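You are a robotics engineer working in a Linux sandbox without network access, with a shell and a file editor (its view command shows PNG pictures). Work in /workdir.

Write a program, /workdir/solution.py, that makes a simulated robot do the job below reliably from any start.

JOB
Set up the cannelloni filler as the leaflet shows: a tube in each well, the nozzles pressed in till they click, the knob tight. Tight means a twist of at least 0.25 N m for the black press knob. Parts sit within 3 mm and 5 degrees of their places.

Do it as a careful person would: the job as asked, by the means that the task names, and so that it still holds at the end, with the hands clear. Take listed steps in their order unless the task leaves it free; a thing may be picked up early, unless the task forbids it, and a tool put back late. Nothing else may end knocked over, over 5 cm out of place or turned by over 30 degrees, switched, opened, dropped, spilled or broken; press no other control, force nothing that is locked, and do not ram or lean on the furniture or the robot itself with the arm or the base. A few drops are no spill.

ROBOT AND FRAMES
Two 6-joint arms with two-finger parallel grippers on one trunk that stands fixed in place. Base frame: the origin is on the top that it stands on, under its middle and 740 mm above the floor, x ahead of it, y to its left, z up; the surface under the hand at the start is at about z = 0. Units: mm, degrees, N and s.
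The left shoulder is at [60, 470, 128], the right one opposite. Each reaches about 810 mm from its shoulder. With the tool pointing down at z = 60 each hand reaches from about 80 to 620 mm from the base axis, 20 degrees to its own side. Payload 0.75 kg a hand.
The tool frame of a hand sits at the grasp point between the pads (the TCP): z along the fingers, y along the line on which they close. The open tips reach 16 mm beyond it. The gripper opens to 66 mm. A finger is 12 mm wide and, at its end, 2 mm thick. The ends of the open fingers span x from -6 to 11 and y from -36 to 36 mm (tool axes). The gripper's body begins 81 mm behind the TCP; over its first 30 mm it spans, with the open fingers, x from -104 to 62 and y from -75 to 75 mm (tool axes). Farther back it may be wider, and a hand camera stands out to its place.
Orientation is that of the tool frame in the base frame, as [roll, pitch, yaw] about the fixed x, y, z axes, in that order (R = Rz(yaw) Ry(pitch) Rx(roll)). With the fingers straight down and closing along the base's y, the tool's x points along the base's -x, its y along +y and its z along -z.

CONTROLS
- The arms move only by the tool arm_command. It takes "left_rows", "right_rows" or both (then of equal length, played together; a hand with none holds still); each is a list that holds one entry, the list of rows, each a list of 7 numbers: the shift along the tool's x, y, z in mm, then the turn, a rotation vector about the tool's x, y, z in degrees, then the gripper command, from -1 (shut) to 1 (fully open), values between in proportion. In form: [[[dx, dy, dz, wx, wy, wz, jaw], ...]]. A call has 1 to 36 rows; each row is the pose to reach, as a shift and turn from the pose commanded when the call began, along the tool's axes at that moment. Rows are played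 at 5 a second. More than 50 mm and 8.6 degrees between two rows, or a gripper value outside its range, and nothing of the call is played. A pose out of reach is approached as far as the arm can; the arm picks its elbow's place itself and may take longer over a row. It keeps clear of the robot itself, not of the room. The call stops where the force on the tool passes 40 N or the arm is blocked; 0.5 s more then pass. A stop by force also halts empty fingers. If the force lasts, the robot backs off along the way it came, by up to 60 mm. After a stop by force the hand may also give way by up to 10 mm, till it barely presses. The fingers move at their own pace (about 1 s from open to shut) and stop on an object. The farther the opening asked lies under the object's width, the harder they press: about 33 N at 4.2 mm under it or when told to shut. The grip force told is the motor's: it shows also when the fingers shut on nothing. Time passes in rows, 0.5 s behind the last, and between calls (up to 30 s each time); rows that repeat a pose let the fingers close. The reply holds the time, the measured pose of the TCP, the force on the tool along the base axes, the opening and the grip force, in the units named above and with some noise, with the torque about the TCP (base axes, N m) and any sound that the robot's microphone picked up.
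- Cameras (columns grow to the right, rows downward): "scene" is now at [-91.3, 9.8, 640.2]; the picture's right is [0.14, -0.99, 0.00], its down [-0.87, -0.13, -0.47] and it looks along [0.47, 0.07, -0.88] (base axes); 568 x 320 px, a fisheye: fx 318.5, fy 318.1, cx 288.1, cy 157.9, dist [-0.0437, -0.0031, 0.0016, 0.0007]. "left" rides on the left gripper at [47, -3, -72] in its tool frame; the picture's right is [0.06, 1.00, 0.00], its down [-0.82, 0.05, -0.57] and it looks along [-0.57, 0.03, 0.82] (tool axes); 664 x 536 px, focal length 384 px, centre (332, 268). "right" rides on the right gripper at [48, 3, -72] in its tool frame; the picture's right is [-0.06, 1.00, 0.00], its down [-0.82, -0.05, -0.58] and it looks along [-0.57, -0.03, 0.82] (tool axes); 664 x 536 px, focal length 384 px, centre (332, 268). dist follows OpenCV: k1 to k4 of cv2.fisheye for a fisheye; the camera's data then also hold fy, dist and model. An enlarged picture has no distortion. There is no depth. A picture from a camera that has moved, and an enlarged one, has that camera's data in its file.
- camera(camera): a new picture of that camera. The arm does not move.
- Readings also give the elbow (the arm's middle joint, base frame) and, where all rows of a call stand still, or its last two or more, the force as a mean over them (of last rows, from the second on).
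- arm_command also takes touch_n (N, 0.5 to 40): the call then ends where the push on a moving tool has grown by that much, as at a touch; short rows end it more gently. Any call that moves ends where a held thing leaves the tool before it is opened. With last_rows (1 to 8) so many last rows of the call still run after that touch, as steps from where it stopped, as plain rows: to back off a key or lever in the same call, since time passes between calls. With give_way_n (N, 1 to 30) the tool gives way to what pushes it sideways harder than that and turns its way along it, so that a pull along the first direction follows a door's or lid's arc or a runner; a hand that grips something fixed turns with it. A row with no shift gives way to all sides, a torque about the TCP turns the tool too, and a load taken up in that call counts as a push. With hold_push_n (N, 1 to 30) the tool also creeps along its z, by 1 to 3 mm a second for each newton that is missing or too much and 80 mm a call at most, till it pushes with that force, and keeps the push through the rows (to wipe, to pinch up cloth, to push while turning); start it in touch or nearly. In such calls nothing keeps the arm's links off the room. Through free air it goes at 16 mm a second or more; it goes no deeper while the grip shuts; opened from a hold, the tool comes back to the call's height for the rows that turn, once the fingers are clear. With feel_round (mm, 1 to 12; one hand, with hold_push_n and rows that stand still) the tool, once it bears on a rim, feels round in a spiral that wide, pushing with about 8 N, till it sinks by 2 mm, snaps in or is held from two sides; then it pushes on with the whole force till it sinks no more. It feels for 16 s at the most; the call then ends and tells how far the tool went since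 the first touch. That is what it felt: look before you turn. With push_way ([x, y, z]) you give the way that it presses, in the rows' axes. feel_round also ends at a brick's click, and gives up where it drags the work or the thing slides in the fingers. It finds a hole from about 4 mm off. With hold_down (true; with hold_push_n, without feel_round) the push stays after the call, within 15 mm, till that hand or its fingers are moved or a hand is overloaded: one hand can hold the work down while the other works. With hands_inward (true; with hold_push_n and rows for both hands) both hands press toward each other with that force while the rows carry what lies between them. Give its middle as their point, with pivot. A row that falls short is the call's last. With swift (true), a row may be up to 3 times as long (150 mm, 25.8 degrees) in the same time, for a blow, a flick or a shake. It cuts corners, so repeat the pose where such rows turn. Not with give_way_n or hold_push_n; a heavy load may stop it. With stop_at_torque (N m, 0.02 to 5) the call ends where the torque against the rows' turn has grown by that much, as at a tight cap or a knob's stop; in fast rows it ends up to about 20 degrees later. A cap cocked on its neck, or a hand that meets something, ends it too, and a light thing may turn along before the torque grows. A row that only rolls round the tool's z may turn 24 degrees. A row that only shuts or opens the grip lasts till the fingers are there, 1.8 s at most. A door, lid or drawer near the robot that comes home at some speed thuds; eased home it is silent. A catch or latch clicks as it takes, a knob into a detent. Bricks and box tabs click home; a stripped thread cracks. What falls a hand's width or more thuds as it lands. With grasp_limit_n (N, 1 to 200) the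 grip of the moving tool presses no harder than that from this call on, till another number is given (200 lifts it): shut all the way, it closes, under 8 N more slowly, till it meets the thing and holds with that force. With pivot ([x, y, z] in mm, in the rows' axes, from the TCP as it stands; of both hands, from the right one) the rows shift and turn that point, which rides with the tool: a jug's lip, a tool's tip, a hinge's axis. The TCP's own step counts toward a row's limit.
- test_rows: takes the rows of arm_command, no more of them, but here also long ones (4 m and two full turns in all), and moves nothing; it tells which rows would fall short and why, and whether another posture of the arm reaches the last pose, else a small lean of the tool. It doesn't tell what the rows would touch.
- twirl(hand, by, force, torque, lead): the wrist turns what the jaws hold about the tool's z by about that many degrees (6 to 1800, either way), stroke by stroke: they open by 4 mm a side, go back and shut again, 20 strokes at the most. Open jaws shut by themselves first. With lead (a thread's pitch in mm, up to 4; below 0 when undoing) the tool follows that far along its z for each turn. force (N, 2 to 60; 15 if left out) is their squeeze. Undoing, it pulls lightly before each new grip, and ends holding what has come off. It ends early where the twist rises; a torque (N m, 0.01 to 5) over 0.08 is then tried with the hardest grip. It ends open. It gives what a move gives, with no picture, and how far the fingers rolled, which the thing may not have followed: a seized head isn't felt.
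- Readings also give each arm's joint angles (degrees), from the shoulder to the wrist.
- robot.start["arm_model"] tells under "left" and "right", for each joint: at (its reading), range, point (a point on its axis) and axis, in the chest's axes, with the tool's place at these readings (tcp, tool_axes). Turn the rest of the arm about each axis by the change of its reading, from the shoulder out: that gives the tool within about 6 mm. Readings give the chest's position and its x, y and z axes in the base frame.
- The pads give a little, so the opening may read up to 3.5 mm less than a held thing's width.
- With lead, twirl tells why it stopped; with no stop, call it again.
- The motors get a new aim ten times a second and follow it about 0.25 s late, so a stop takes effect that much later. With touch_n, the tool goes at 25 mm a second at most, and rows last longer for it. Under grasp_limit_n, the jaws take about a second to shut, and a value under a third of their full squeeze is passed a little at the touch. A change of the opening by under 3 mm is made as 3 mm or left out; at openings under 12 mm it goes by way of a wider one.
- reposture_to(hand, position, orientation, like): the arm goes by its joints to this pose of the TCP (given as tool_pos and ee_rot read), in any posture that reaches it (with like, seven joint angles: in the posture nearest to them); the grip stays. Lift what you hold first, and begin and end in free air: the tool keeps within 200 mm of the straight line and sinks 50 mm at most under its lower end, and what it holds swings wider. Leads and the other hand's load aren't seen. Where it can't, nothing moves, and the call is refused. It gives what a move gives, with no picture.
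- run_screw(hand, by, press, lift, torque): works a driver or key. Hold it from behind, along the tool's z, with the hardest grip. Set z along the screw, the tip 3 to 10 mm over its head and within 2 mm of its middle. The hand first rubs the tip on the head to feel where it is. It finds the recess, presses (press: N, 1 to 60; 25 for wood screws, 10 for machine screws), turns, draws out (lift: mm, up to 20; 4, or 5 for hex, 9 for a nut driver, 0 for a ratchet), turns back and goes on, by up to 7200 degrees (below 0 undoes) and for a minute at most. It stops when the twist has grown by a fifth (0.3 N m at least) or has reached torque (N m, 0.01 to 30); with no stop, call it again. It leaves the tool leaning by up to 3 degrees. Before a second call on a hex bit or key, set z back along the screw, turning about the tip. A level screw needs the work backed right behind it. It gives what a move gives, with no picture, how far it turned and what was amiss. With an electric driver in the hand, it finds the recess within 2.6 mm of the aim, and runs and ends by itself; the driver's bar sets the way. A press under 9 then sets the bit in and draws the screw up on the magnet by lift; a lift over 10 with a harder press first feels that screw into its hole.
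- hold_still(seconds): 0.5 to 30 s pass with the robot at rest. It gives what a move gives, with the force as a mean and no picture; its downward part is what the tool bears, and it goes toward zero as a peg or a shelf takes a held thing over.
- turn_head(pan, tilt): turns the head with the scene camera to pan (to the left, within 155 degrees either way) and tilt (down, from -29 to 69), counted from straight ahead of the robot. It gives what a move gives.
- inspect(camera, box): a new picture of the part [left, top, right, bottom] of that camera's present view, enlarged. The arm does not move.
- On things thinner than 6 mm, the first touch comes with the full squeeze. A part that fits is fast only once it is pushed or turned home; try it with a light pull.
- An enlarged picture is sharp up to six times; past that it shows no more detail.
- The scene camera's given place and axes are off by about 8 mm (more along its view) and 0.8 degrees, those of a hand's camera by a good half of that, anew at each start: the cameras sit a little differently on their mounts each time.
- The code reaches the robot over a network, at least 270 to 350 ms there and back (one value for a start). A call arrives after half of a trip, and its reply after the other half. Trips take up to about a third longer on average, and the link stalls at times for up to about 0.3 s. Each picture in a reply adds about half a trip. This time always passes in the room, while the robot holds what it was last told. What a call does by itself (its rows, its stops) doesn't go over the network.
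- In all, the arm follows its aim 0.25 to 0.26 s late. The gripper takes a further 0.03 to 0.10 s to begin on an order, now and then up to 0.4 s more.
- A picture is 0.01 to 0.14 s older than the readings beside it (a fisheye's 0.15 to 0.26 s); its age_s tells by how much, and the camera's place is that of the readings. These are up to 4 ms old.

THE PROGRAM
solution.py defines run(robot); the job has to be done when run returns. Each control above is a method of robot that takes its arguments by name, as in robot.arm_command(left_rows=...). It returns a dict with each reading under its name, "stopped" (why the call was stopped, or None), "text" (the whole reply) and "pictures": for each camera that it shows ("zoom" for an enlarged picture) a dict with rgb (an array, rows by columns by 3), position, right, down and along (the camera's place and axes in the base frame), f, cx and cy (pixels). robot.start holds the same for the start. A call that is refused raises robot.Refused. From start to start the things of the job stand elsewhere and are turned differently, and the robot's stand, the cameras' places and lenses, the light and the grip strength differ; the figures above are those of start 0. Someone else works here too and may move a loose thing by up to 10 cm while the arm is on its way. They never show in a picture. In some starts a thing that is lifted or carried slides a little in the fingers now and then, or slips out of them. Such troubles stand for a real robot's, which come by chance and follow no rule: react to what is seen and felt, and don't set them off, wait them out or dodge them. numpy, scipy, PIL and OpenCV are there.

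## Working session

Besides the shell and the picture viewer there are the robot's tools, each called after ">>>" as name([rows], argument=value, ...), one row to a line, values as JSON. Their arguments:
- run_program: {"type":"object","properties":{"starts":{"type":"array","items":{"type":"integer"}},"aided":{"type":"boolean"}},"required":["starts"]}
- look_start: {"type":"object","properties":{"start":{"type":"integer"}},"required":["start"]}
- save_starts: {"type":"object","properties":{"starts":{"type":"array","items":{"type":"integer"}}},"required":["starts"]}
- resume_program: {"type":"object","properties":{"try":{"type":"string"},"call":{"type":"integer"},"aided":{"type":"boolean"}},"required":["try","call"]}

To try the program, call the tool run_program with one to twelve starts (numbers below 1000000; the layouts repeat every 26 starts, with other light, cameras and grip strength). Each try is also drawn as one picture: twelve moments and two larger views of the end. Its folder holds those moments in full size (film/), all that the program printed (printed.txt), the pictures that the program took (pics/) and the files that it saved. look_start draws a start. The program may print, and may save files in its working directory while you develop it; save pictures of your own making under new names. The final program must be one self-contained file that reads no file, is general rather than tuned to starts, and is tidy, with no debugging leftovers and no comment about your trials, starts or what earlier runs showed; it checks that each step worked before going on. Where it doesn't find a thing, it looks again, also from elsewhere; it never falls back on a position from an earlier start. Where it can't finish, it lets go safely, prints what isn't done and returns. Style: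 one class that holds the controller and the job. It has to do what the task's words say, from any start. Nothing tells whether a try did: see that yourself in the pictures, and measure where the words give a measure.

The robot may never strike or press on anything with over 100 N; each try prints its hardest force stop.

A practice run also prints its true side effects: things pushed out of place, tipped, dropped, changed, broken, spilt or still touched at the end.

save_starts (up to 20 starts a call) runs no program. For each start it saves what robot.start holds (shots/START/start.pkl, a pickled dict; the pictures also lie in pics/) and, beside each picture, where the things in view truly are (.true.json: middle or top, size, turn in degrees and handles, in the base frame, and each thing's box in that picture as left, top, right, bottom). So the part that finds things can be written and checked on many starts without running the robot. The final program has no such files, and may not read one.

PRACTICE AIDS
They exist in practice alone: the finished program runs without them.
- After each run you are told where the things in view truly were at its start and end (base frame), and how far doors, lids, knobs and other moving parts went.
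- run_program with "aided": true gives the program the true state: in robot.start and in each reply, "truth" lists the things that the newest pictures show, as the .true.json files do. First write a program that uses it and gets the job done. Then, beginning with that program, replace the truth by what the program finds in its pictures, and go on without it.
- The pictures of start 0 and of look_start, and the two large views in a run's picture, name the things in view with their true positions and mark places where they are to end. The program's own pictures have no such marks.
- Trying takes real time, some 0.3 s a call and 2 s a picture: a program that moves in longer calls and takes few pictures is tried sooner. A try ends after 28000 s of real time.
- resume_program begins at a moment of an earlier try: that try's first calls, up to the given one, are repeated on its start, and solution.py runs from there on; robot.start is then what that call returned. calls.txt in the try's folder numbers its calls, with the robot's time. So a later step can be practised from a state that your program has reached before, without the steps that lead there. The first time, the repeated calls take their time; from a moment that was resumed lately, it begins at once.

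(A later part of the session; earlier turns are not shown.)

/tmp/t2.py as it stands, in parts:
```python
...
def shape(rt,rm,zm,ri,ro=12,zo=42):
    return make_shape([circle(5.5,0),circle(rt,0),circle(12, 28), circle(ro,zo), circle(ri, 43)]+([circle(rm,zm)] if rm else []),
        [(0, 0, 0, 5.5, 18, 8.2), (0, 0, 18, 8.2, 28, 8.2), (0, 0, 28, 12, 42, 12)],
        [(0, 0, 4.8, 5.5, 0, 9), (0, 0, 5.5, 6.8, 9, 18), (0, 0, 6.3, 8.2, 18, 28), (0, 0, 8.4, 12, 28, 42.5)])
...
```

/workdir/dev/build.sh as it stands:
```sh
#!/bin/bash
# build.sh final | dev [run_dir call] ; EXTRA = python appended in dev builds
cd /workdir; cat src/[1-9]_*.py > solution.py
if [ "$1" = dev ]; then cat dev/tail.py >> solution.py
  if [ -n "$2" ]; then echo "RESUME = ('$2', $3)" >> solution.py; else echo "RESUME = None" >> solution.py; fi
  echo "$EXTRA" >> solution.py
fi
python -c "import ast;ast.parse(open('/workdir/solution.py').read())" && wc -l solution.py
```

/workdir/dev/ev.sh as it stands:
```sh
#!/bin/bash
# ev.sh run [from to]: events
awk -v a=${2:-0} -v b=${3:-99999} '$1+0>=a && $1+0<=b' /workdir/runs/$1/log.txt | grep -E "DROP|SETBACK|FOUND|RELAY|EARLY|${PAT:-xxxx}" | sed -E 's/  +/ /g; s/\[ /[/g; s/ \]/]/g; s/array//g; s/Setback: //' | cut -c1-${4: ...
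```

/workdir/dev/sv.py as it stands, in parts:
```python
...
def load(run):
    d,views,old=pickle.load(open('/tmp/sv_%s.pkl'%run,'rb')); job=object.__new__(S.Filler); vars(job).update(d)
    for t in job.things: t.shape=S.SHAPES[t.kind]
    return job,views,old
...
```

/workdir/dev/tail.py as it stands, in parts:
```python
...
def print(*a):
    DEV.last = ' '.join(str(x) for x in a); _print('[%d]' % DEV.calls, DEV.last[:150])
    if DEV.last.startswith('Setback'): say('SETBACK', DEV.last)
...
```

>>> run_program(starts=[200,201,202,203,204,205,206,207,208,209,210,211])

```text
start 200: the program ran to its end; ended at 1158 s after 522 calls; force stops 0; side effects: none; picture: runs/052_start200/film.png
truly, at the start (base frame, mm): cannelloni tube middle [144.0, 75.0, 45.0], turned 66.0 degrees; cannelloni tube middle [308.0, 171.0, 45.0], turned -110.0 degrees; cannelloni tube middle [204.0, 36.0, 45.0], turned 177.0 degrees; cannelloni tube middle [276.0, 342.0, 45.0], turned -132.0 degrees; cannelloni tube middle [195.0, 331.0, 45.0], turned 106.0 degrees; cannelloni tube middle [334.0, 416.0, 45.0], turned 19.0 degrees; black spacer sleeve middle [498.0, 54.0, 48.0], turned -23.0 degrees; white nozzle disc middle [439.0, 255.0, 15.0], turned -90.0 degrees; clear barrel middle [249.0, -479.0, 28.0], turned 35.0 degrees; blue piston middle [418.0, -220.0, 20.0], turned 180.0 degrees; red nozzle middle [490.0, -108.0, 10.0], turned 27.0 degrees; red nozzle middle [185.0, 173.0, 10.0], turned 135.0 degrees; red nozzle middle [589.0, -331.0, 10.0], turned -48.0 degrees; red nozzle middle [444.0, 126.0, 10.0], turned 88.0 degrees; red nozzle middle [155.0, -229.0, 10.0], turned -92.0 degrees; red nozzle middle [414.0, -365.0, 10.0], turned 13.0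 degrees
truly, at the end (base frame, mm): cannelloni tube middle [369.0, 34.0, 59.0], turned 174.0 degrees; cannelloni tube middle [282.0, 35.0, 59.0], turned 116.0 degrees; cannelloni tube middle [282.0, -15.0, 59.0], turned -34.0 degrees; white nozzle disc middle [325.0, 10.0, 125.0], turned -91.0 degrees; clear barrel middle [325.0, 11.0, 145.0], turned -83.0 degrees; blue piston middle [325.0, 10.0, 160.0], turned -40.0 degrees; red nozzle middle [324.0, -40.0, 111.0], turned -82.0 degrees; red nozzle middle [281.0, -14.0, 111.0], turned -144.0 degrees; red nozzle middle [326.0, 60.0, 111.0], turned 58.0 degrees; red nozzle middle [368.0, -15.0, 111.0], turned -47.0 degrees; black press knob middle [325.0, 10.0, 189.0], turned -141.0 degrees; nozzle block middle [265.0, -190.0, 17.0], turned -90.0 degrees
The filler is set up.

start 201: the program ran to its end; ended at 1241 s after 537 calls; force stops 0; side effects: none; picture: runs/052_start201/film.png
truly, at the start (base frame, mm): cannelloni tube middle [188.0, 163.0, 45.0], turned -85.0 degrees; cannelloni tube middle [244.0, 427.0, 45.0], turned -85.0 degrees; cannelloni tube middle [181.0, -71.0, 45.0], turned -119.0 degrees; cannelloni tube middle [108.0, 290.0, 45.0], turned 138.0 degrees; cannelloni tube middle [359.0, 157.0, 45.0], turned 179.0 degrees; cannelloni tube middle [313.0, 264.0, 45.0], turned -137.0 degrees; black spacer sleeve middle [263.0, 169.0, 48.0], turned -138.0 degrees; white nozzle disc middle [435.0, 401.0, 15.0], turned -20.0 degrees; clear barrel middle [327.0, -449.0, 28.0], turned 178.0 degrees; blue piston middle [427.0, -223.0, 20.0], turned 168.0 degrees; red nozzle middle [98.0, -285.0, 10.0], turned -168.0 degrees; red nozzle middle [81.0, -118.0, 10.0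], turned 10.0 degrees; red nozzle middle [528.0, -370.0, 10.0], turned -25.0 degrees; red nozzle middle [475.0, -35.0, 10.0], turned 154.0 degrees; red nozzle middle [160.0, -206.0, 10.0], turned 117.0 degrees; red nozzle middle [446.0, -373.0, 10.0], turned 162.0 degrees
truly, at the end (base frame, mm): cannelloni tube middle [323.0, -39.0, 59.0], turned -87.0 degrees; cannelloni tube middle [280.0, 35.0, 59.0], turned 123.0 degrees; cannelloni tube middle [281.0, -15.0, 59.0], turned 15.0 degrees; white nozzle disc middle [325.0, 10.0, 125.0], turned 151.0 degrees; clear barrel middle [326.0, 10.0, 145.0], turned 53.0 degrees; blue piston middle [325.0, 11.0, 160.0], turned -51.0 degrees; red nozzle middle [368.0, 36.0, 111.0], turned 80.0 degrees; red nozzle middle [326.0, -40.0, 111.0], turned -69.0 degrees; red nozzle middle [281.0, 35.0, 111.0], turned 141.0 degrees; red nozzle middle [282.0, -15.0, 111.0], turned -139.0 degrees; red nozzle middle [369.0, -14.0, 111.0], turned -45.0 degrees; black press knob middle [325.0, 10.0, 189.0], turned 42.0 degrees; nozzle block middle [265.0, -190.0, 17.0], turned -90.0 degrees
Setback: the piston is not where it was.
The filler is set up.

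start 202: the program ran to its end; ended at 1303 s after 561 calls; force stops 0; side effects: none; picture: runs/052_start202/film.png
truly, at the start (base frame, mm): cannelloni tube middle [251.0, 250.0, 45.0], turned 14.0 degrees; cannelloni tube middle [73.0, 307.0, 45.0], turned 75.0 degrees; cannelloni tube middle [145.0, 341.0, 45.0], turned -24.0 degrees; cannelloni tube middle [423.0, 88.0, 45.0], turned 28.0 degrees; cannelloni tube middle [322.0, 522.0, 45.0], turned 81.0 degrees; cannelloni tube middle [95.0, 223.0, 45.0], turned 148.0 degrees; black spacer sleeve middle [81.0, -31.0, 48.0], turned -123.0 degrees; white nozzle disc middle [395.0, 295.0, 15.0], turned -90.0 degrees; clear barrel middle [245.0, -369.0, 28.0], turned 62.0 degrees; blue piston middle [392.0, -152.0, 20.0], turned -87.0 degrees; red nozzle middle [421.0, 28.0, 10.0], turned 37.0 degrees; red nozzle middle [73.0, -149.0, 10.0], turned -76.0 degrees; red nozzle middle [289.0, -212.0, 10.0], turned 86.0 degrees; red nozzle middle [58.0, -228.0, 10.0], turned 97.0 degrees; red nozzle middle [78.0, 93.0, 10.0], turned -84.0 degrees; red nozzle middle [148.0, -163.0, 10.0], turned 77.0 degrees
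truly, at the end (base frame, mm): cannelloni tube middle [275.0, 10.0, 59.0], turned -6.0 degrees; cannelloni tube middle [231.0, 85.0, 59.0], turned 140.0 degrees; cannelloni tube middle [230.0, 35.0, 59.0], turned -63.0 degrees; white nozzle disc middle [274.0, 60.0, 125.0], turned -91.0 degrees; clear barrel middle [275.0, 60.0, 145.0], turned -60.0 degrees; blue piston middle [275.0, 61.0, 160.0], turned 37.0 degrees; red nozzle middle [274.0, 10.0, 111.0], turned -22.0 degrees; black press knob middle [275.0, 60.0, 189.0], turned -19.0 degrees; nozzle block middle [215.0, -140.0, 17.0], turned -90.0 degrees
Setback: the tube is not in its place.
Setback: the barrel is not where it was.
The filler is set up.

start 203: the program ran to its end; ended at 1177 s after 524 calls; force stops 0; side effects: none; picture: runs/052_start203/film.png
truly, at the start (base frame, mm): cannelloni tube middle [330.0, 293.0, 45.0], turned 50.0 degrees; cannelloni tube middle [177.0, 40.0, 45.0], turned 125.0 degrees; cannelloni tube middle [108.0, 74.0, 45.0], turned 131.0 degrees; cannelloni tube middle [208.0, 263.0, 45.0], turned 74.0 degrees; cannelloni tube middle [483.0, 246.0, 45.0], turned -43.0 degrees; cannelloni tube middle [98.0, -87.0, 45.0], turned 107.0 degrees; black spacer sleeve middle [277.0, 81.0, 48.0], turned 17.0 degrees; white nozzle disc middle [433.0, 117.0, 15.0], turned -91.0 degrees; clear barrel middle [254.0, -532.0, 28.0], turned -175.0 degrees; blue piston middle [445.0, -305.0, 20.0], turned -90.0 degrees; red nozzle middle [179.0, -37.0, 10.0], turned -63.0 degrees; red nozzle middle [600.0, -519.0, 10.0], turned 42.0 degrees; red nozzle middle [129.0, -173.0, 10.0], turned 141.0 degrees; red nozzle middle [347.0, -319.0, 10.0], turned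 33.0 degrees; red nozzle middle [233.0, -420.0, 10.0], turned -1.0 degrees; red nozzle middle [453.0, -150.0, 10.0], turned 159.0 degrees
truly, at the end (base frame, mm): cannelloni tube middle [325.0, -140.0, 59.0], turned 98.0 degrees; cannelloni tube middle [326.0, -41.0, 59.0], turned -167.0 degrees; cannelloni tube middle [282.0, -64.0, 59.0], turned 133.0 degrees; cannelloni tube middle [282.0, -115.0, 59.0], turned -3.0 degrees; cannelloni tube middle [368.0, -115.0, 59.0], turned 96.0 degrees; white nozzle disc middle [324.0, -90.0, 125.0], turned -30.0 degrees; clear barrel middle [326.0, -89.0, 145.0], turned 77.0 degrees; blue piston middle [325.0, -90.0, 160.0], turned -102.0 degrees; red nozzle middle [281.0, -115.0, 111.0], turned -142.0 degrees; red nozzle middle [368.0, -115.0, 111.0], turned -65.0 degrees; red nozzle middle [324.0, -140.0, 111.0], turned -76.0 degrees; red nozzle middle [324.0, -40.0, 111.0], turned 88.0 degrees; red nozzle middle [368.0, -65.0, 111.0], turned 55.0 degrees; red nozzle middle [281.0, -65.0, 111.0], turned 129.0 degrees; black press knob middle [325.0, -90.0, 189.0], turned 123.0 degrees; nozzle block middle [265.0, -290.0, 17.0], turned -90.0 degrees
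The filler is set up.

start 204: the program ran to its end; ended at 1287 s after 562 calls; force stops 0; side effects: none; picture: runs/052_start204/film.png
truly, at the start (base frame, mm): cannelloni tube middle [374.0, 138.0, 45.0], turned -104.0 degrees; cannelloni tube middle [201.0, 160.0, 45.0], turned -102.0 degrees; cannelloni tube middle [110.0, 60.0, 45.0], turned -97.0 degrees; cannelloni tube middle [326.0, 376.0, 45.0], turned 6.0 degrees; cannelloni tube middle [53.0, 200.0, 45.0], turned 155.0 degrees; cannelloni tube middle [143.0, 315.0, 45.0], turned -57.0 degrees; black spacer sleeve middle [195.0, -72.0, 48.0], turned -133.0 degrees; white nozzle disc middle [501.0, 364.0, 15.0], turned -87.0 degrees; clear barrel middle [305.0, -375.0, 28.0], turned -90.0 degrees; blue piston middle [435.0, -196.0, 20.0], turned -92.0 degrees; red nozzle middle [573.0, -263.0, 10.0], turned 144.0 degrees; red nozzle middle [472.0, 8.0, 10.0], turned -179.0 degrees; red nozzle middle [86.0, -293.0, 10.0], turned 112.0 degrees; red nozzle middle [139.0, -41.0, 10.0], turned -102.0 degrees; red nozzle middle [143.0, -293.0, 10.0], turned 98.0 degrees; red nozzle middle [497.0, -77.0, 10.0], turned 19.0 degrees
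truly, at the end (base frame, mm): cannelloni tube middle [368.0, 35.0, 59.0], turned -110.0 degrees; cannelloni tube middle [368.0, -15.0, 59.0], turned -167.0 degrees; cannelloni tube middle [282.0, -14.0, 59.0], turned -113.0 degrees; cannelloni tube middle [326.0, -40.0, 59.0], turned 134.0 degrees; cannelloni tube middle [281.0, 36.0, 59.0], turned 114.0 degrees; black spacer sleeve middle [325.0, 10.0, 62.0], turned 6.0 degrees; white nozzle disc middle [324.0, 11.0, 125.0], turned -89.0 degrees; clear barrel middle [324.0, 11.0, 145.0], turned 157.0 degrees; blue piston middle [325.0, 11.0, 160.0], turned 32.0 degrees; red nozzle middle [281.0, 35.0, 111.0], turned 107.0 degrees; red nozzle middle [282.0, -15.0, 111.0], turned -125.0 degrees; red nozzle middle [368.0, -13.0, 111.0], turned -49.0 degrees; red nozzle middle [324.0, 61.0, 111.0], turned -27.0 degrees; red nozzle middle [367.0, 37.0, 111.0], turned 51.0 degrees; red nozzle middle [325.0, -39.0, 111.0], turned -63.0 degrees; black press knob middle [325.0, 11.0, 189.0], turned 163.0 degrees
Setback: the right arm was stopped: stopped in row 6 (right hand): the held thing left the tool; the commanded pose is now the measured one.
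The filler is set up.

start 205: the program ran to its end; ended at 1188 s after 518 calls; force stops 0; side effects: none; picture: runs/052_start205/film.png
truly, at the start (base frame, mm): cannelloni tube middle [406.0, 356.0, 45.0], turned -18.0 degrees; cannelloni tube middle [296.0, 405.0, 45.0], turned 123.0 degrees; cannelloni tube middle [155.0, 282.0, 45.0], turned 115.0 degrees; cannelloni tube middle [321.0, 323.0, 45.0], turned 109.0 degrees; cannelloni tube middle [221.0, 355.0, 45.0], turned -58.0 degrees; cannelloni tube middle [76.0, 239.0, 45.0], turned -152.0 degrees; black spacer sleeve middle [236.0, 262.0, 48.0], turned -87.0 degrees; white nozzle disc middle [445.0, 245.0, 15.0], turned -90.0 degrees; clear barrel middle [283.0, -459.0, 28.0], turned 165.0 degrees; blue piston middle [401.0, -187.0, 20.0], turned -83.0 degrees; red nozzle middle [199.0, 151.0, 10.0], turned 177.0 degrees; red nozzle middle [508.0, -357.0, 10.0], turned 84.0 degrees; red nozzle middle [316.0, -314.0, 10.0], turned -124.0 degrees; red nozzle middle [184.0, 1.0, 10.0], turned -37.0 degrees; red nozzle middle [453.0, -12.0, 10.0], turned -151.0 degrees; red nozzle middle [213.0, -310.0, 10.0], turned 12.0 degrees
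truly, at the end (base frame, mm): cannelloni tube middle [326.0, -41.0, 59.0], turned -89.0 degrees; cannelloni tube middle [282.0, 36.0, 59.0], turned -99.0 degrees; cannelloni tube middle [281.0, -15.0, 59.0], turned 64.0 degrees; white nozzle disc middle [325.0, 10.0, 125.0], turned -90.0 degrees; clear barrel middle [325.0, 10.0, 145.0], turned 56.0 degrees; blue piston middle [325.0, 10.0, 160.0], turned 51.0 degrees; red nozzle middle [325.0, -40.0, 111.0], turned -69.0 degrees; red nozzle middle [368.0, -15.0, 111.0], turned -54.0 degrees; red nozzle middle [282.0, -15.0, 111.0], turned -157.0 degrees; black press knob middle [325.0, 10.0, 189.0], turned -81.0 degrees; nozzle block middle [265.0, -190.0, 17.0], turned -90.0 degrees
Setback: the piston is not where it was.
The filler is set up.

start 206: the program ran to its end; ended at 1190 s after 528 calls; force stops 0; side effects: none; picture: runs/052_start206/film.png
truly, at the start (base frame, mm): cannelloni tube middle [143.0, 198.0, 45.0], turned -72.0 degrees; cannelloni tube middle [247.0, 330.0, 45.0], turned -15.0 degrees; cannelloni tube middle [248.0, 226.0, 45.0], turned -95.0 degrees; cannelloni tube middle [418.0, 179.0, 45.0], turned -152.0 degrees; cannelloni tube middle [267.0, 498.0, 45.0], turned 42.0 degrees; cannelloni tube middle [92.0, 119.0, 45.0], turned 74.0 degrees; black spacer sleeve middle [408.0, 41.0, 48.0], turned -62.0 degrees; white nozzle disc middle [368.0, 305.0, 15.0], turned -84.0 degrees; clear barrel middle [255.0, -325.0, 28.0], turned -90.0 degrees; blue piston middle [374.0, -162.0, 20.0], turned -94.0 degrees; red nozzle middle [100.0, -150.0, 10.0], turned -117.0 degrees; red nozzle middle [13.0, -267.0, 10.0], turned 78.0 degrees; red nozzle middle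 [28.0, -156.0, 10.0], turned 40.0 degrees; red nozzle middle [65.0, -247.0, 10.0], turned -156.0 degrees; red nozzle middle [369.0, -349.0, 10.0], turned -86.0 degrees; red nozzle middle [120.0, -60.0, 10.0], turned -53.0 degrees
truly, at the end (base frame, mm): cannelloni tube middle [232.0, 36.0, 59.0], turned 66.0 degrees; cannelloni tube middle [233.0, 86.0, 59.0], turned -107.0 degrees; black spacer sleeve middle [275.0, 60.0, 62.0], turned -82.0 degrees; white nozzle disc middle [275.0, 60.0, 125.0], turned 93.0 degrees; clear barrel middle [276.0, 61.0, 145.0], turned 141.0 degrees; blue piston middle [275.0, 61.0, 160.0], turned -162.0 degrees; red nozzle middle [317.0, 87.0, 111.0], turned 8.0 degrees; red nozzle middle [233.0, 33.0, 111.0], turned -132.0 degrees; red nozzle middle [231.0, 83.0, 111.0], turned 134.0 degrees; red nozzle middle [273.0, 110.0, 111.0], turned 51.0 degrees; red nozzle middle [320.0, 37.0, 111.0], turned -70.0 degrees; red nozzle middle [277.0, 10.0, 111.0], turned -81.0 degrees; black press knob middle [275.0, 60.0, 189.0], turned -27.0 degrees; nozzle block middle [215.0, -140.0, 17.0], turned -90.0 degrees
The filler is set up.

start 207: the program ran to its end; ended at 1258 s after 540 calls; force stops 0; side effects: none; picture: runs/052_start207/film.png
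truly, at the start (base frame, mm): cannelloni tube middle [504.0, 399.0, 45.0], turned -22.0 degrees; cannelloni tube middle [397.0, 445.0, 45.0], turned 10.0 degrees; cannelloni tube middle [417.0, 515.0, 45.0], turned -55.0 degrees; cannelloni tube middle [233.0, 286.0, 45.0], turned 29.0 degrees; cannelloni tube middle [156.0, 93.0, 45.0], turned -171.0 degrees; cannelloni tube middle [291.0, 267.0, 45.0], turned 36.0 degrees; black spacer sleeve middle [168.0, 340.0, 48.0], turned -96.0 degrees; white nozzle disc middle [440.0, 264.0, 15.0], turned -94.0 degrees; clear barrel middle [267.0, -462.0, 28.0], turned -75.0 degrees; blue piston middle [409.0, -251.0, 20.0], turned -82.0 degrees; red nozzle middle [172.0, -5.0, 10.0], turned -163.0 degrees; red nozzle middle [153.0, -66.0, 10.0], turned 154.0 degrees; red nozzle middle [445.0, -449.0, 10.0], turned 41.0 degrees; red nozzle middle [213.0, 208.0, 10.0], turned -94.0 degrees; red nozzle middle [455.0, -124.0, 10.0], turned 17.0 degrees; red nozzle middle [85.0, -299.0, 10.0], turned -50.0 degrees
truly, at the end (base frame, mm): cannelloni tube middle [282.0, -16.0, 59.0], turned -162.0 degrees; cannelloni tube middle [281.0, 34.0, 59.0], turned 136.0 degrees; white nozzle disc middle [325.0, 10.0, 125.0], turned -90.0 degrees; clear barrel middle [324.0, 9.0, 145.0], turned 178.0 degrees; blue piston middle [326.0, 10.0, 160.0], turned -104.0 degrees; red nozzle middle [369.0, 35.0, 111.0], turned 56.0 degrees; red nozzle middle [282.0, -14.0, 111.0], turned -157.0 degrees; red nozzle middle [369.0, -15.0, 111.0], turned -56.0 degrees; red nozzle middle [325.0, -40.0, 111.0], turned -67.0 degrees; red nozzle middle [282.0, 36.0, 111.0], turned 155.0 degrees; black press knob middle [325.0, 10.0, 189.0],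 turned -54.0 degrees; nozzle block middle [265.0, -190.0, 17.0], turned -90.0 degrees
The filler is set up.

start 208: the program ran to its end; ended at 1256 s after 524 calls; force stops 0; side effects: none; picture: runs/052_start208/film.png
truly, at the start (base frame, mm): cannelloni tube middle [188.0, 134.0, 45.0], turned 156.0 degrees; cannelloni tube middle [390.0, 163.0, 45.0], turned -98.0 degrees; cannelloni tube middle [125.0, 296.0, 45.0], turned -52.0 degrees; cannelloni tube middle [295.0, 418.0, 45.0], turned -144.0 degrees; cannelloni tube middle [296.0, 527.0, 45.0], turned 85.0 degrees; cannelloni tube middle [188.0, 242.0, 45.0], turned 108.0 degrees; black spacer sleeve middle [163.0, -34.0, 48.0], turned 61.0 degrees; white nozzle disc middle [412.0, 295.0, 15.0], turned -95.0 degrees; clear barrel middle [286.0, -401.0, 28.0], turned 29.0 degrees; blue piston middle [435.0, -215.0, 20.0], turned -89.0 degrees; red nozzle middle [108.0, -78.0, 10.0], turned 87.0 degrees; red nozzle middle [486.0, -81.0, 10.0], turned -120.0 degrees; red nozzle middle [483.0, -431.0, 10.0], turned 107.0 degrees; red nozzle middle [554.0, -361.0, 10.0], turned -42.0 degrees; red nozzle middle [303.0, -271.0, 10.0], turned -156.0 degrees; red nozzle middle [181.0, -185.0, 10.0], turned -56.0 degrees
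truly, at the end (base frame, mm): cannelloni tube middle [281.0, -16.0, 59.0], turned -131.0 degrees; cannelloni tube middle [282.0, 35.0, 59.0], turned -74.0 degrees; black spacer sleeve middle [325.0, 10.0, 62.0], turned 72.0 degrees; white nozzle disc middle [325.0, 10.0, 125.0], turned -90.0 degrees; clear barrel middle [325.0, 10.0, 145.0], turned -82.0 degrees; blue piston middle [325.0, 11.0, 160.0], turned -170.0 degrees; red nozzle middle [282.0, 35.0, 111.0], turned 159.0 degrees; red nozzle middle [368.0, 35.0, 111.0], turned 58.0 degrees; red nozzle middle [282.0, -15.0, 111.0], turned -148.0 degrees; red nozzle middle [326.0, -40.0, 111.0], turned -60.0 degrees; red nozzle middle [369.0, -15.0, 111.0], turned -53.0 degrees; red nozzle middle [325.0, 60.0, 111.0], turned 75.0 degrees; black press knob middle [325.0, 10.0, 189.0], turned -178.0 degrees; nozzle block middle [265.0, -190.0, 17.0], turned -90.0 degrees
The filler is set up.

start 209: the program ran to its end; ended at 1133 s after 503 calls; force stops 0; side effects: none; picture: runs/052_start209/film.png
truly, at the start (base frame, mm): cannelloni tube middle [79.0, -54.0, 45.0], turned 173.0 degrees; cannelloni tube middle [312.0, 338.0, 45.0], turned -42.0 degrees; cannelloni tube middle [156.0, 302.0, 45.0], turned -57.0 degrees; cannelloni tube middle [461.0, 287.0, 45.0], turned -176.0 degrees; cannelloni tube middle [255.0, 75.0, 45.0], turned -121.0 degrees; cannelloni tube middle [283.0, 155.0, 45.0], turned -162.0 degrees; black spacer sleeve middle [467.0, -11.0, 48.0], turned 44.0 degrees; white nozzle disc middle [418.0, 157.0, 15.0], turned -90.0 degrees; clear barrel middle [303.0, -600.0, 28.0], turned 115.0 degrees; blue piston middle [413.0, -285.0, 20.0], turned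 -157.0 degrees; red nozzle middle [164.0, 10.0, 10.0], turned 86.0 degrees; red nozzle middle [162.0, -381.0, 10.0], turned 85.0 degrees; red nozzle middle [80.0, -199.0, 10.0], turned -80.0 degrees; red nozzle middle [356.0, -413.0, 10.0], turned 116.0 degrees; red nozzle middle [131.0, -136.0, 10.0], turned 156.0 degrees; red nozzle middle [136.0, -203.0, 10.0], turned -64.0 degrees
truly, at the end (base frame, mm): cannelloni tube middle [369.0, -115.0, 59.0], turned 147.0 degrees; cannelloni tube middle [283.0, -65.0, 59.0], turned -23.0 degrees; cannelloni tube middle [324.0, -41.0, 59.0], turned 28.0 degrees; cannelloni tube middle [282.0, -117.0, 59.0], turned -126.0 degrees; cannelloni tube middle [325.0, -139.0, 59.0], turned -127.0 degrees; cannelloni tube middle [369.0, -66.0, 59.0], turned -120.0 degrees; black spacer sleeve middle [325.0, -90.0, 62.0], turned 59.0 degrees; white nozzle disc middle [325.0, -91.0, 125.0], turned 150.0 degrees; clear barrel middle [324.0, -91.0, 145.0], turned -2.0 degrees; blue piston middle [324.0, -90.0, 160.0], turned -173.0 degrees; red nozzle middle [325.0, -41.0, 111.0], turned 89.0 degrees; red nozzle middle [368.0, -116.0, 111.0], turned -103.0 degrees; red nozzle middle [368.0, -66.0, 111.0], turned 75.0 degrees; red nozzle middle [325.0, -141.0, 111.0], turned -69.0 degrees; red nozzle middle [282.0, -66.0, 111.0], turned 134.0 degrees; red nozzle middle [282.0, -116.0, 111.0], turned -154.0 degrees
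The filler is set up.

start 210: the program ran to its end; ended at 1232 s after 534 calls; force stops 0; side effects: none; picture: runs/052_start210/film.png
truly, at the start (base frame, mm): cannelloni tube middle [421.0, 455.0, 45.0], turned -173.0 degrees; cannelloni tube middle [187.0, 211.0, 45.0], turned -168.0 degrees; cannelloni tube middle [360.0, 436.0, 45.0], turned 127.0 degrees; cannelloni tube middle [268.0, 380.0, 45.0], turned 0.0 degrees; cannelloni tube middle [278.0, 536.0, 45.0], turned -109.0 degrees; cannelloni tube middle [280.0, 180.0, 45.0], turned 109.0 degrees; black spacer sleeve middle [486.0, 53.0, 48.0], turned 136.0 degrees; white nozzle disc middle [470.0, 255.0, 15.0], turned -82.0 degrees; clear barrel middle [446.0, -449.0, 28.0], turned -125.0 degrees; blue piston middle [441.0, -235.0, 20.0], turned -85.0 degrees; red nozzle middle [107.0, 11.0, 10.0], turned 170.0 degrees; red nozzle middle [194.0, -41.0, 10.0], turned -30.0 degrees; red nozzle middle [156.0, 65.0, 10.0], turned -66.0 degrees; red nozzle middle [150.0, -113.0, 10.0], turned -2.0 degrees; red nozzle middle [463.0, -113.0, 10.0], turned 68.0 degrees; red nozzle middle [97.0, -192.0, 10.0], turned 11.0 degrees
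truly, at the end (base frame, mm): cannelloni tube middle [280.0, 36.0, 59.0], turned 99.0 degrees; cannelloni tube middle [282.0, -15.0, 59.0], turned 93.0 degrees; black spacer sleeve middle [325.0, 10.0, 62.0], turned 107.0 degrees; white nozzle disc middle [325.0, 10.0, 125.0], turned -91.0 degrees; clear barrel middle [325.0, 11.0, 145.0], turned 31.0 degrees; blue piston middle [325.0, 10.0, 160.0], turned -20.0 degrees; red nozzle middle [369.0, 35.0, 111.0], turned 44.0 degrees; red nozzle middle [324.0, -40.0, 111.0], turned -58.0 degrees; red nozzle middle [281.0, -14.0, 111.0], turned -158.0 degrees; red nozzle middle [368.0, -15.0, 111.0], turned -58.0 degrees; red nozzle middle [282.0, 36.0, 111.0], turned 171.0 degrees; black press knob middle [325.0, 11.0, 189.0], turned 160.0 degrees; nozzle block middle [265.0, -190.0, 17.0], turned -90.0 degrees
The filler is set up.

start 211: the program ran to its end; ended at 1276 s after 535 calls; force stops 0; side effects: none; picture: runs/052_start211/film.png
truly, at the start (base frame, mm): cannelloni tube middle [297.0, 183.0, 45.0], turned -29.0 degrees; cannelloni tube middle [487.0, 285.0, 45.0], turned 92.0 degrees; cannelloni tube middle [153.0, 366.0, 45.0], turned -111.0 degrees; cannelloni tube middle [208.0, 269.0, 45.0], turned -135.0 degrees; cannelloni tube middle [375.0, 354.0, 45.0], turned 83.0 degrees; cannelloni tube middle [191.0, 48.0, 45.0], turned 81.0 degrees; black spacer sleeve middle [227.0, 189.0, 48.0], turned -63.0 degrees; white nozzle disc middle [425.0, 149.0, 15.0], turned -85.0 degrees; clear barrel middle [270.0, -490.0, 28.0], turned -70.0 degrees; blue piston middle [408.0, -282.0, 20.0], turned -89.0 degrees; red nozzle middle [142.0, -204.0, 10.0], turned 167.0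 degrees; red nozzle middle [515.0, -459.0, 10.0], turned 50.0 degrees; red nozzle middle [162.0, -286.0, 10.0], turned 167.0 degrees; red nozzle middle [477.0, 12.0, 10.0], turned 43.0 degrees; red nozzle middle [295.0, 67.0, 10.0], turned 83.0 degrees; red nozzle middle [542.0, -342.0, 10.0], turned -85.0 degrees
truly, at the end (base frame, mm): cannelloni tube middle [326.0, -41.0, 59.0], turned 53.0 degrees; cannelloni tube middle [282.0, -66.0, 59.0], turned -73.0 degrees; cannelloni tube middle [281.0, -116.0, 59.0], turned -16.0 degrees; white nozzle disc middle [324.0, -90.0, 125.0], turned -29.0 degrees; clear barrel middle [324.0, -90.0, 145.0], turned 174.0 degrees; blue piston middle [324.0, -90.0, 160.0], turned -108.0 degrees; red nozzle middle [325.0, -140.0, 111.0], turned -74.0 degrees; red nozzle middle [281.0, -116.0, 111.0], turned -150.0 degrees; red nozzle middle [368.0, -115.0, 111.0], turned -42.0 degrees; red nozzle middle [281.0, -66.0, 111.0], turned 132.0 degrees; red nozzle middle [324.0, -40.0, 111.0], turned 70.0 degrees; black press knob middle [325.0, -90.0, 189.0], turned -71.0 degrees; nozzle block middle [265.0, -290.0, 17.0], turned -90.0 degrees; filler foot middle [325.0, -90.0, 99.0], turned -90.0 degrees
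The filler is set up.
```

```bash
cd /workdir && cmp solution.py dev/final_v2.py && echo same; ls runs/052_start206/film; tail -5 runs/052_start206/calls.txt | cut -c1-200; python - <<'EOF'
import cv2,glob,numpy as np
ims=[]
for s in range(200,212):
    f=sorted(glob.glob('/workdir/runs/052_start%d/film/*'%s)); 
    im=cv2.imread(f[-1]); 
    if s==200: print(f[-1],im.shape)
    im=cv2.resize(im,(480,int(480*im.shape[0]/im.shape[1])),interpolation=cv2.INTER_AREA); cv2.putText(im,str(s),(5,25),0,.8,(0,255,255),2); ims.append(im)
cv2.imwrite('/workdir/v/ends52.png',np.vstack([np.hstack(ims[i:i+3]) for i in range(0,12,3)]))
EOF
```

```text
same
00_0s.png
01_58s.png
02_84s.png
03_146s.png
04_211s.png
05_303s.png
06_381s.png
07_532s.png
08_740s.png
09_961s.png
10_1070s.png
11_1190s.png
524 1183.5 s arm_command
525 1186.7 s arm_command
526 1187.8 s reposture_to
527 1189.3 s arm_command
528 1190.3 s reposture_to
/workdir/runs/052_start200/film/11_1158s.png (400, 640, 3)
```

View /workdir/v/ends52.png

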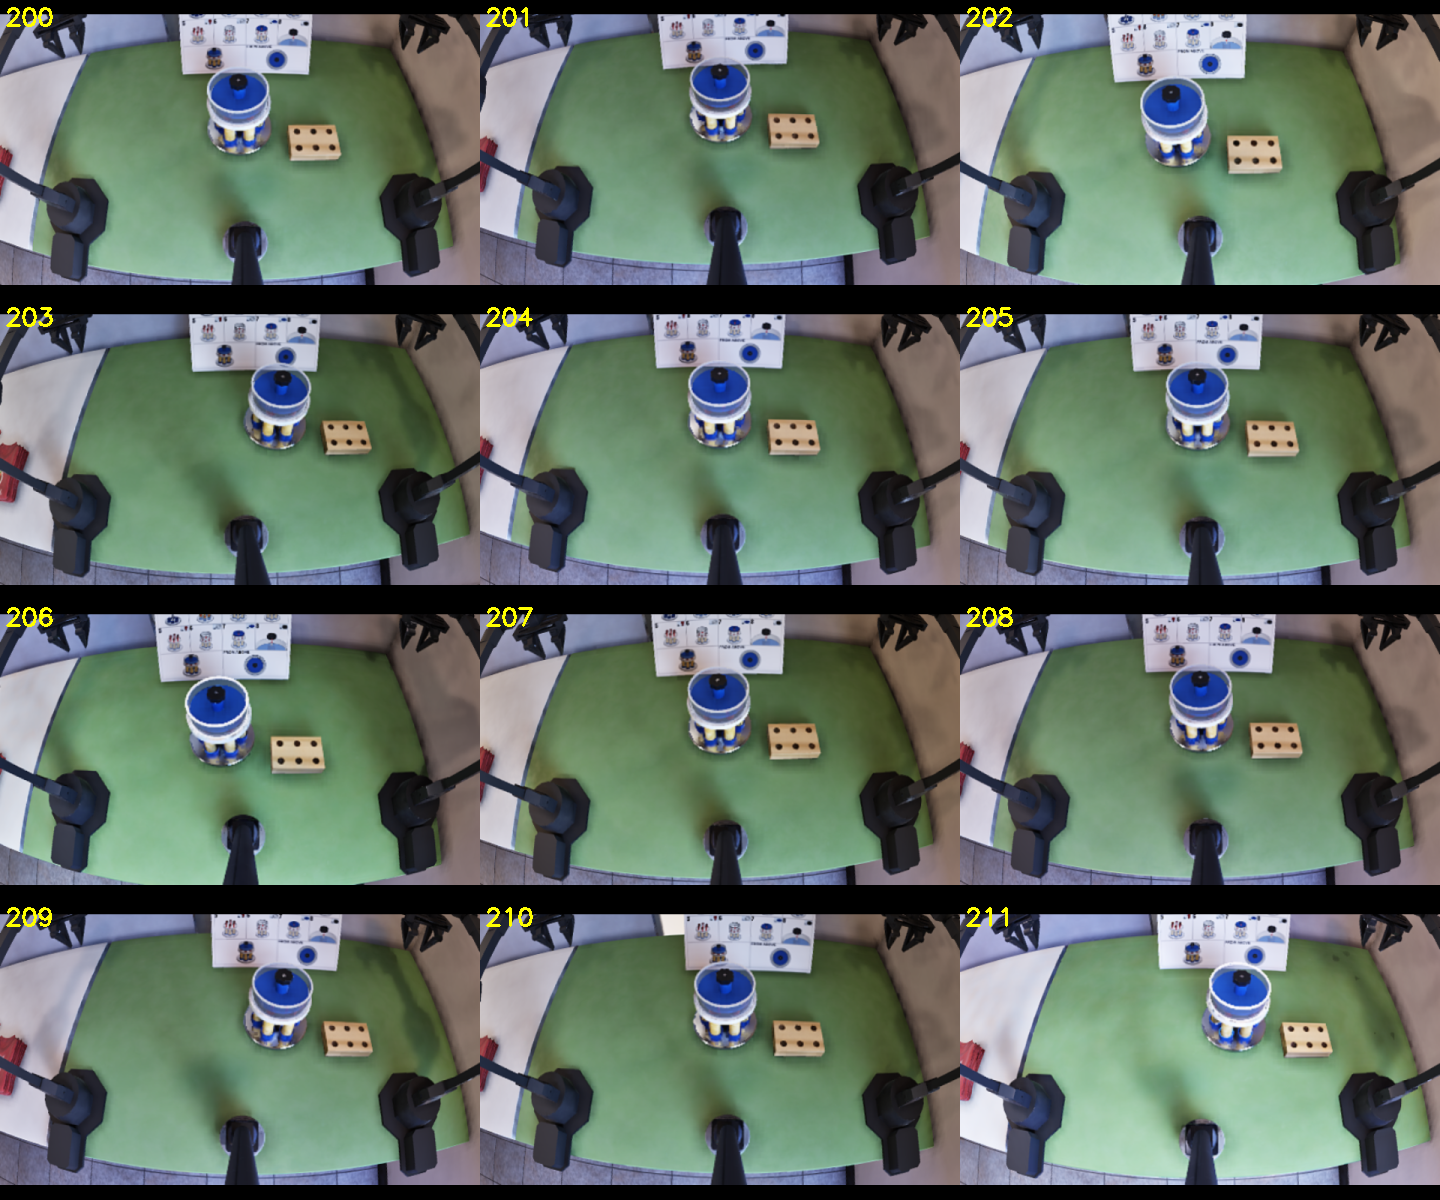

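```bash
cd /workdir && bash dev/build.sh dev
```

```text
2014 solution.py
```

>>> run_program(starts=[206,202,204], aided=true)

```text
start 206: the program ran to its end; ended at 1192 s after 529 calls; force stops 0; side effects: none; picture: runs/053_start206/film.png
truly, at the start (base frame, mm): cannelloni tube middle [143.0, 198.0, 45.0], turned -72.0 degrees; cannelloni tube middle [247.0, 330.0, 45.0], turned -15.0 degrees; cannelloni tube middle [248.0, 226.0, 45.0], turned -95.0 degrees; cannelloni tube middle [418.0, 179.0, 45.0], turned -152.0 degrees; cannelloni tube middle [267.0, 498.0, 45.0], turned 42.0 degrees; cannelloni tube middle [92.0, 119.0, 45.0], turned 74.0 degrees; black spacer sleeve middle [408.0, 41.0, 48.0], turned -62.0 degrees; white nozzle disc middle [368.0, 305.0, 15.0], turned -84.0 degrees; clear barrel middle [255.0, -325.0, 28.0], turned -90.0 degrees; blue piston middle [374.0, -162.0, 20.0], turned -94.0 degrees; red nozzle middle [100.0, -150.0, 10.0], turned -117.0 degrees; red nozzle middle [13.0, -267.0, 10.0], turned 78.0 degrees; red nozzle middle [28.0, -156.0, 10.0], turned 40.0 degrees; red nozzle middle [65.0, -247.0, 10.0], turned -156.0 degrees; red nozzle middle [369.0, -349.0, 10.0], turned -86.0 degrees; red nozzle middle [120.0, -60.0, 10.0], turned -53.0 degrees
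truly, at the end (base frame, mm): cannelloni tube middle [231.0, 36.0, 59.0], turned 73.0 degrees; cannelloni tube middle [232.0, 86.0, 59.0], turned -119.0 degrees; cannelloni tube middle [274.0, 10.0, 59.0], turned 63.0 degrees; white nozzle disc middle [275.0, 60.0, 125.0], turned 89.0 degrees; clear barrel middle [276.0, 62.0, 145.0], turned 139.0 degrees; blue piston middle [275.0, 60.0, 160.0], turned -173.0 degrees; black press knob middle [275.0, 60.0, 189.0], turned 115.0 degrees; nozzle block middle [215.0, -140.0, 17.0], turned -90.0 degrees
[412] Setback: the right arm was stopped: stopped in row 1 (right hand): the held thing left the tool; the commanded pose is now the measured one.
[529] The filler is set up.
[529] placed 17 cpu 85 wall 1321

start 202: the program ran to its end; ended at 1282 s after 549 calls; force stops 0; side effects: none; picture: runs/053_start202/film.png
truly, at the start (base frame, mm): cannelloni tube middle [251.0, 250.0, 45.0], turned 14.0 degrees; cannelloni tube middle [73.0, 307.0, 45.0], turned 75.0 degrees; cannelloni tube middle [145.0, 341.0, 45.0], turned -24.0 degrees; cannelloni tube middle [423.0, 88.0, 45.0], turned 28.0 degrees; cannelloni tube middle [322.0, 522.0, 45.0], turned 81.0 degrees; cannelloni tube middle [95.0, 223.0, 45.0], turned 148.0 degrees; black spacer sleeve middle [81.0, -31.0, 48.0], turned -123.0 degrees; white nozzle disc middle [395.0, 295.0, 15.0], turned -90.0 degrees; clear barrel middle [245.0, -369.0, 28.0], turned 62.0 degrees; blue piston middle [392.0, -152.0, 20.0], turned -87.0 degrees; red nozzle middle [421.0, 28.0, 10.0], turned 37.0 degrees; red nozzle middle [73.0, -149.0, 10.0], turned -76.0 degrees; red nozzle middle [289.0, -212.0, 10.0], turned 86.0 degrees; red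 nozzle middle [58.0, -228.0, 10.0], turned 97.0 degrees; red nozzle middle [78.0, 93.0, 10.0], turned -84.0 degrees; red nozzle middle [148.0, -163.0, 10.0], turned 77.0 degrees
truly, at the end (base frame, mm): cannelloni tube middle [276.0, 10.0, 59.0], turned 6.0 degrees; cannelloni tube middle [231.0, 85.0, 59.0], turned 141.0 degrees; cannelloni tube middle [232.0, 35.0, 59.0], turned -62.0 degrees; white nozzle disc middle [275.0, 61.0, 125.0], turned -89.0 degrees; clear barrel middle [275.0, 62.0, 145.0], turned -75.0 degrees; blue piston middle [275.0, 61.0, 160.0], turned -108.0 degrees; red nozzle middle [275.0, 11.0, 111.0], turned -80.0 degrees; red nozzle middle [274.0, 111.0, 111.0], turned 70.0 degrees; red nozzle middle [318.0, 36.0, 111.0], turned -45.0 degrees; red nozzle middle [231.0, 85.0, 111.0], turned 109.0 degrees; red nozzle middle [232.0, 35.0, 111.0], turned -123.0 degrees; black press knob middle [275.0, 61.0, 189.0], turned -86.0 degrees; nozzle block middle [216.0, -140.0, 17.0], turned -90.0 degrees
[193] Setback: the disc is not where it was.
[549] The filler is set up.
[549] placed 17 cpu 82 wall 1409

start 204: the program ran to its end; ended at 1295 s after 558 calls; force stops 0; side effects: none; picture: runs/053_start204/film.png
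truly, at the start (base frame, mm): cannelloni tube middle [374.0, 138.0, 45.0], turned -104.0 degrees; cannelloni tube middle [201.0, 160.0, 45.0], turned -102.0 degrees; cannelloni tube middle [110.0, 60.0, 45.0], turned -97.0 degrees; cannelloni tube middle [326.0, 376.0, 45.0], turned 6.0 degrees; cannelloni tube middle [53.0, 200.0, 45.0], turned 155.0 degrees; cannelloni tube middle [143.0, 315.0, 45.0], turned -57.0 degrees; black spacer sleeve middle [195.0, -72.0, 48.0], turned -133.0 degrees; white nozzle disc middle [501.0, 364.0, 15.0], turned -87.0 degrees; clear barrel middle [305.0, -375.0, 28.0], turned -90.0 degrees; blue piston middle [435.0, -196.0, 20.0], turned -92.0 degrees; red nozzle middle [573.0, -263.0, 10.0], turned 144.0 degrees; red nozzle middle [472.0, 8.0, 10.0], turned -179.0 degrees; red nozzle middle [86.0, -293.0, 10.0], turned 112.0 degrees; red nozzle middle [139.0, -41.0, 10.0], turned -102.0 degrees; red nozzle middle [143.0, -293.0, 10.0], turned 98.0 degrees; red nozzle middle [497.0, -77.0, 10.0], turned 19.0 degrees
truly, at the end (base frame, mm): cannelloni tube middle [368.0, 35.0, 59.0], turned -99.0 degrees; cannelloni tube middle [369.0, -14.0, 59.0], turned -167.0 degrees; cannelloni tube middle [282.0, -13.0, 59.0], turned -112.0 degrees; cannelloni tube middle [324.0, -40.0, 59.0], turned 134.0 degrees; cannelloni tube middle [281.0, 35.0, 59.0], turned 108.0 degrees; black spacer sleeve middle [324.0, 11.0, 62.0], turned 179.0 degrees; white nozzle disc middle [324.0, 11.0, 125.0], turned -89.0 degrees; clear barrel middle [323.0, 11.0, 145.0], turned 144.0 degrees; blue piston middle [324.0, 11.0, 160.0], turned 33.0 degrees; red nozzle middle [280.0, 35.0, 111.0], turned 133.0 degrees; red nozzle middle [281.0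, -15.0, 111.0], turned -123.0 degrees; red nozzle middle [368.0, -14.0, 111.0], turned -46.0 degrees; red nozzle middle [323.0, 61.0, 111.0], turned 76.0 degrees; red nozzle middle [367.0, 36.0, 111.0], turned 54.0 degrees; red nozzle middle [325.0, -39.0, 111.0], turned -68.0 degrees; black press knob middle [324.0, 11.0, 189.0], turned -21.0 degrees
[179] Setback: the disc is not where it was.
[558] The filler is set up.
[558] placed 17 cpu 86 wall 1430
```

```bash
cd /workdir && r=$(ls -d runs/*_start206 | tail -1); echo $r; grep -E "skew|ADVANCE (barrel|piston|knob|tight)" $r/log.txt | awk '{printf "%s %s %s; ",$1,$2,$3}'; echo; python - <<EOF
import pickle,glob
last=None
for f in sorted(glob.glob('/workdir/$r/tape/*.pkl'))[1:]:
    n,name,kw,r=pickle.load(open(f,'rb'))
    for t in r.get('truth') or []:
        if 'disc' in t['name']:
            v={k:t[k] for k in t if k in ('turn','yaw','turned')}
            if v!=last: print(n,v,t['centre'],end='; '); last=v
EOF
echo; for s in 202 204; do bash dev/ev.sh $(basename $(ls -d runs/*_start$s | tail -1)); done
```

```text
runs/053_start206
208 skew -0.1; 212 skew 0.5; 232 skew -2.1; 252 skew -3.1; 273 skew -1.2; 310 skew -2.7; 347 skew -1.1; 360 ADVANCE barrel; 379 skew -0.9; 383 skew -0.8; 383 ADVANCE piston; 401 ADVANCE knob; 419 ADVANCE knob; 435 ADVANCE tightening; 
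1 {'yaw': -84.0} [368.0, 305.0, 15.0]; 186 {'yaw': 94.0} [275.0, 59.0, 226.0]; 188 {'yaw': 90.0} [275.0, 61.0, 221.0]; 210 {'yaw': 91.0} [275.0, 60.0, 125.0]; 214 {'yaw': 89.0} [275.0, 60.0, 125.0]; 216 {'yaw': 90.0} [275.0, 60.0, 125.0]; 218 {'yaw': 88.0} [275.0, 60.0, 125.0]; 236 {'yaw': 89.0} [275.0, 60.0, 125.0]; 237 {'yaw': 90.0} [275.0, 60.0, 125.0]; 239 {'yaw': 87.0} [275.0, 60.0, 125.0]; 255 {'yaw': 88.0} [275.0, 60.0, 125.0]; 259 {'yaw': 89.0} [275.0, 60.0, 125.0]; 275 {'yaw': 88.0} [275.0, 60.0, 125.0]; 276 {'yaw': 89.0} [275.0, 60.0, 125.0]; 277 {'yaw': 90.0} [275.0, 60.0, 125.0]; 279 {'yaw': 89.0} [275.0, 60.0, 125.0]; 281 {'yaw': 87.0} [275.0, 60.0, 125.0]; 313 {'yaw': 88.0} [275.0, 60.0, 125.0]; 314 {'yaw': 89.0} [275.0, 60.0, 125.0]; 317 {'yaw': 88.0} [275.0, 60.0, 125.0]; 318 {'yaw': 89.0} [275.0, 60.0, 125.0]; 349 {'yaw': 90.0} [275.0, 60.0, 125.0]; 354 {'yaw': 89.0} [275.0, 60.0, 125.0]; 357 {'yaw': 90.0} [275.0, 60.0, 125.0]; 376 {'yaw': 89.0} [275.0, 60.0, 125.0]; 
 36 EARLY nozzle 1.6s right [431.9 39.5 5.4] tilt 62 cost 10.8 [410. 20.9 5.5]
193 SETBACK the disc is not where it was.
197 FOUND disc [335.9 255.2 14.4] tilt 0 survey 2s
307 PLAN nozzle 0.6s ('right', ([88.5, -155. , 5.4]), 'tilt 90', 'cost 12.9', 'RELAY', ([124.8, 105.2, 5.5]))
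345 PLAN nozzle 0.3s ('right', ([40.5, -209.9, 4.5]), 'tilt 90', 'cost 15.1', 'RELAY', ([124.8, 105.2, 5.5]))
179 SETBACK the disc is not where it was.
183 FOUND disc [429.8 310.9 15.5] tilt 0 survey 3s
250 PLAN nozzle 1.3s ('right', ([135.9, -272.7, 5.5]), 'tilt 77', 'cost 10.2', 'RELAY', ([125.2, 45.2, 5.5]))
286 PLAN nozzle 0.9s ('right', ([73.4, -271. , 5.5]), 'tilt 90', 'cost 12.6', 'RELAY', ([140. , 20.9, 5.5]))
324 PLAN nozzle 0.7s ('right', ([552.7, -251. , 5.4]), 'tilt 77', 'cost 14.0', 'RELAY', ([125.2, 45.2, 5.5]))
359 PLAN nozzle 0.3s ('left', ([449.5, 13.3, 6.7]), 'tilt 90', 'cost 16.8', 'RELAY', ([154.8, -14.8, 5.5]))
```

```bash
cd /workdir && bash dev/build.sh final && cmp solution.py dev/final_v2.py && ls runs/052_start206/pics/*.png | xargs -n1 basename | tail -32 | tr '\n' ' '; echo; for s in 202 204; do ls runs/052_start$s/pics/*zoom.png | xargs -n1 basename | tr '\n' ' '; echo; done
cat > dev/sheet.py <<'EOF'
import sys,glob,cv2,os,numpy as np
run,a,b,cols,w=sys.argv[1],*map(int,sys.argv[2:6]); out=sys.argv[6]
ims=[]
for f in sorted(glob.glob('/workdir/runs/%s/pics/*.png'%run)):
    n=os.path.basename(f)
    if a<=int(n[:3])<=b:
        im=cv2.resize(cv2.imread(f),(w,int(w*.8)),interpolation=cv2.INTER_AREA); cv2.putText(im,n[:-4],(4,im.shape[0]-8),0,.6,(0,255,255),2); ims.append(im)
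ims+=[ims[0]*0]*(-len(ims)%cols)
cv2.imwrite('/workdir/v/'+out,np.vstack([np.hstack(ims[i:i+cols]) for i in range(0,len(ims),cols)]))
EOF
python dev/sheet.py 052_start206 366 530 5 320 s206.png
```

```text
1879 solution.py
377_left.png 382_left.png 384_left.png 399_left.png 402_right.png 407_right.png 410_right.png 418_right.png 424_right.png 425_right.png 429_right.png 433_right.png 439_right.png 442_right.png 448_right.png 450_right.png 457_right.png 460_right.png 463_right.png 468_right.png 470_right.png 477_right.png 480_right.png 483_left.png 494_left.png 505_left.png 516_left.png 527_left.png 539_left.png 550_left.png 560_left.png 575_left.png 
007_zoom.png 008_zoom.png 009_zoom.png 177_zoom.png 178_zoom.png 179_zoom.png 457_zoom.png 458_zoom.png 459_zoom.png 
007_zoom.png 008_zoom.png 009_zoom.png 194_zoom.png 195_zoom.png 196_zoom.png 
```

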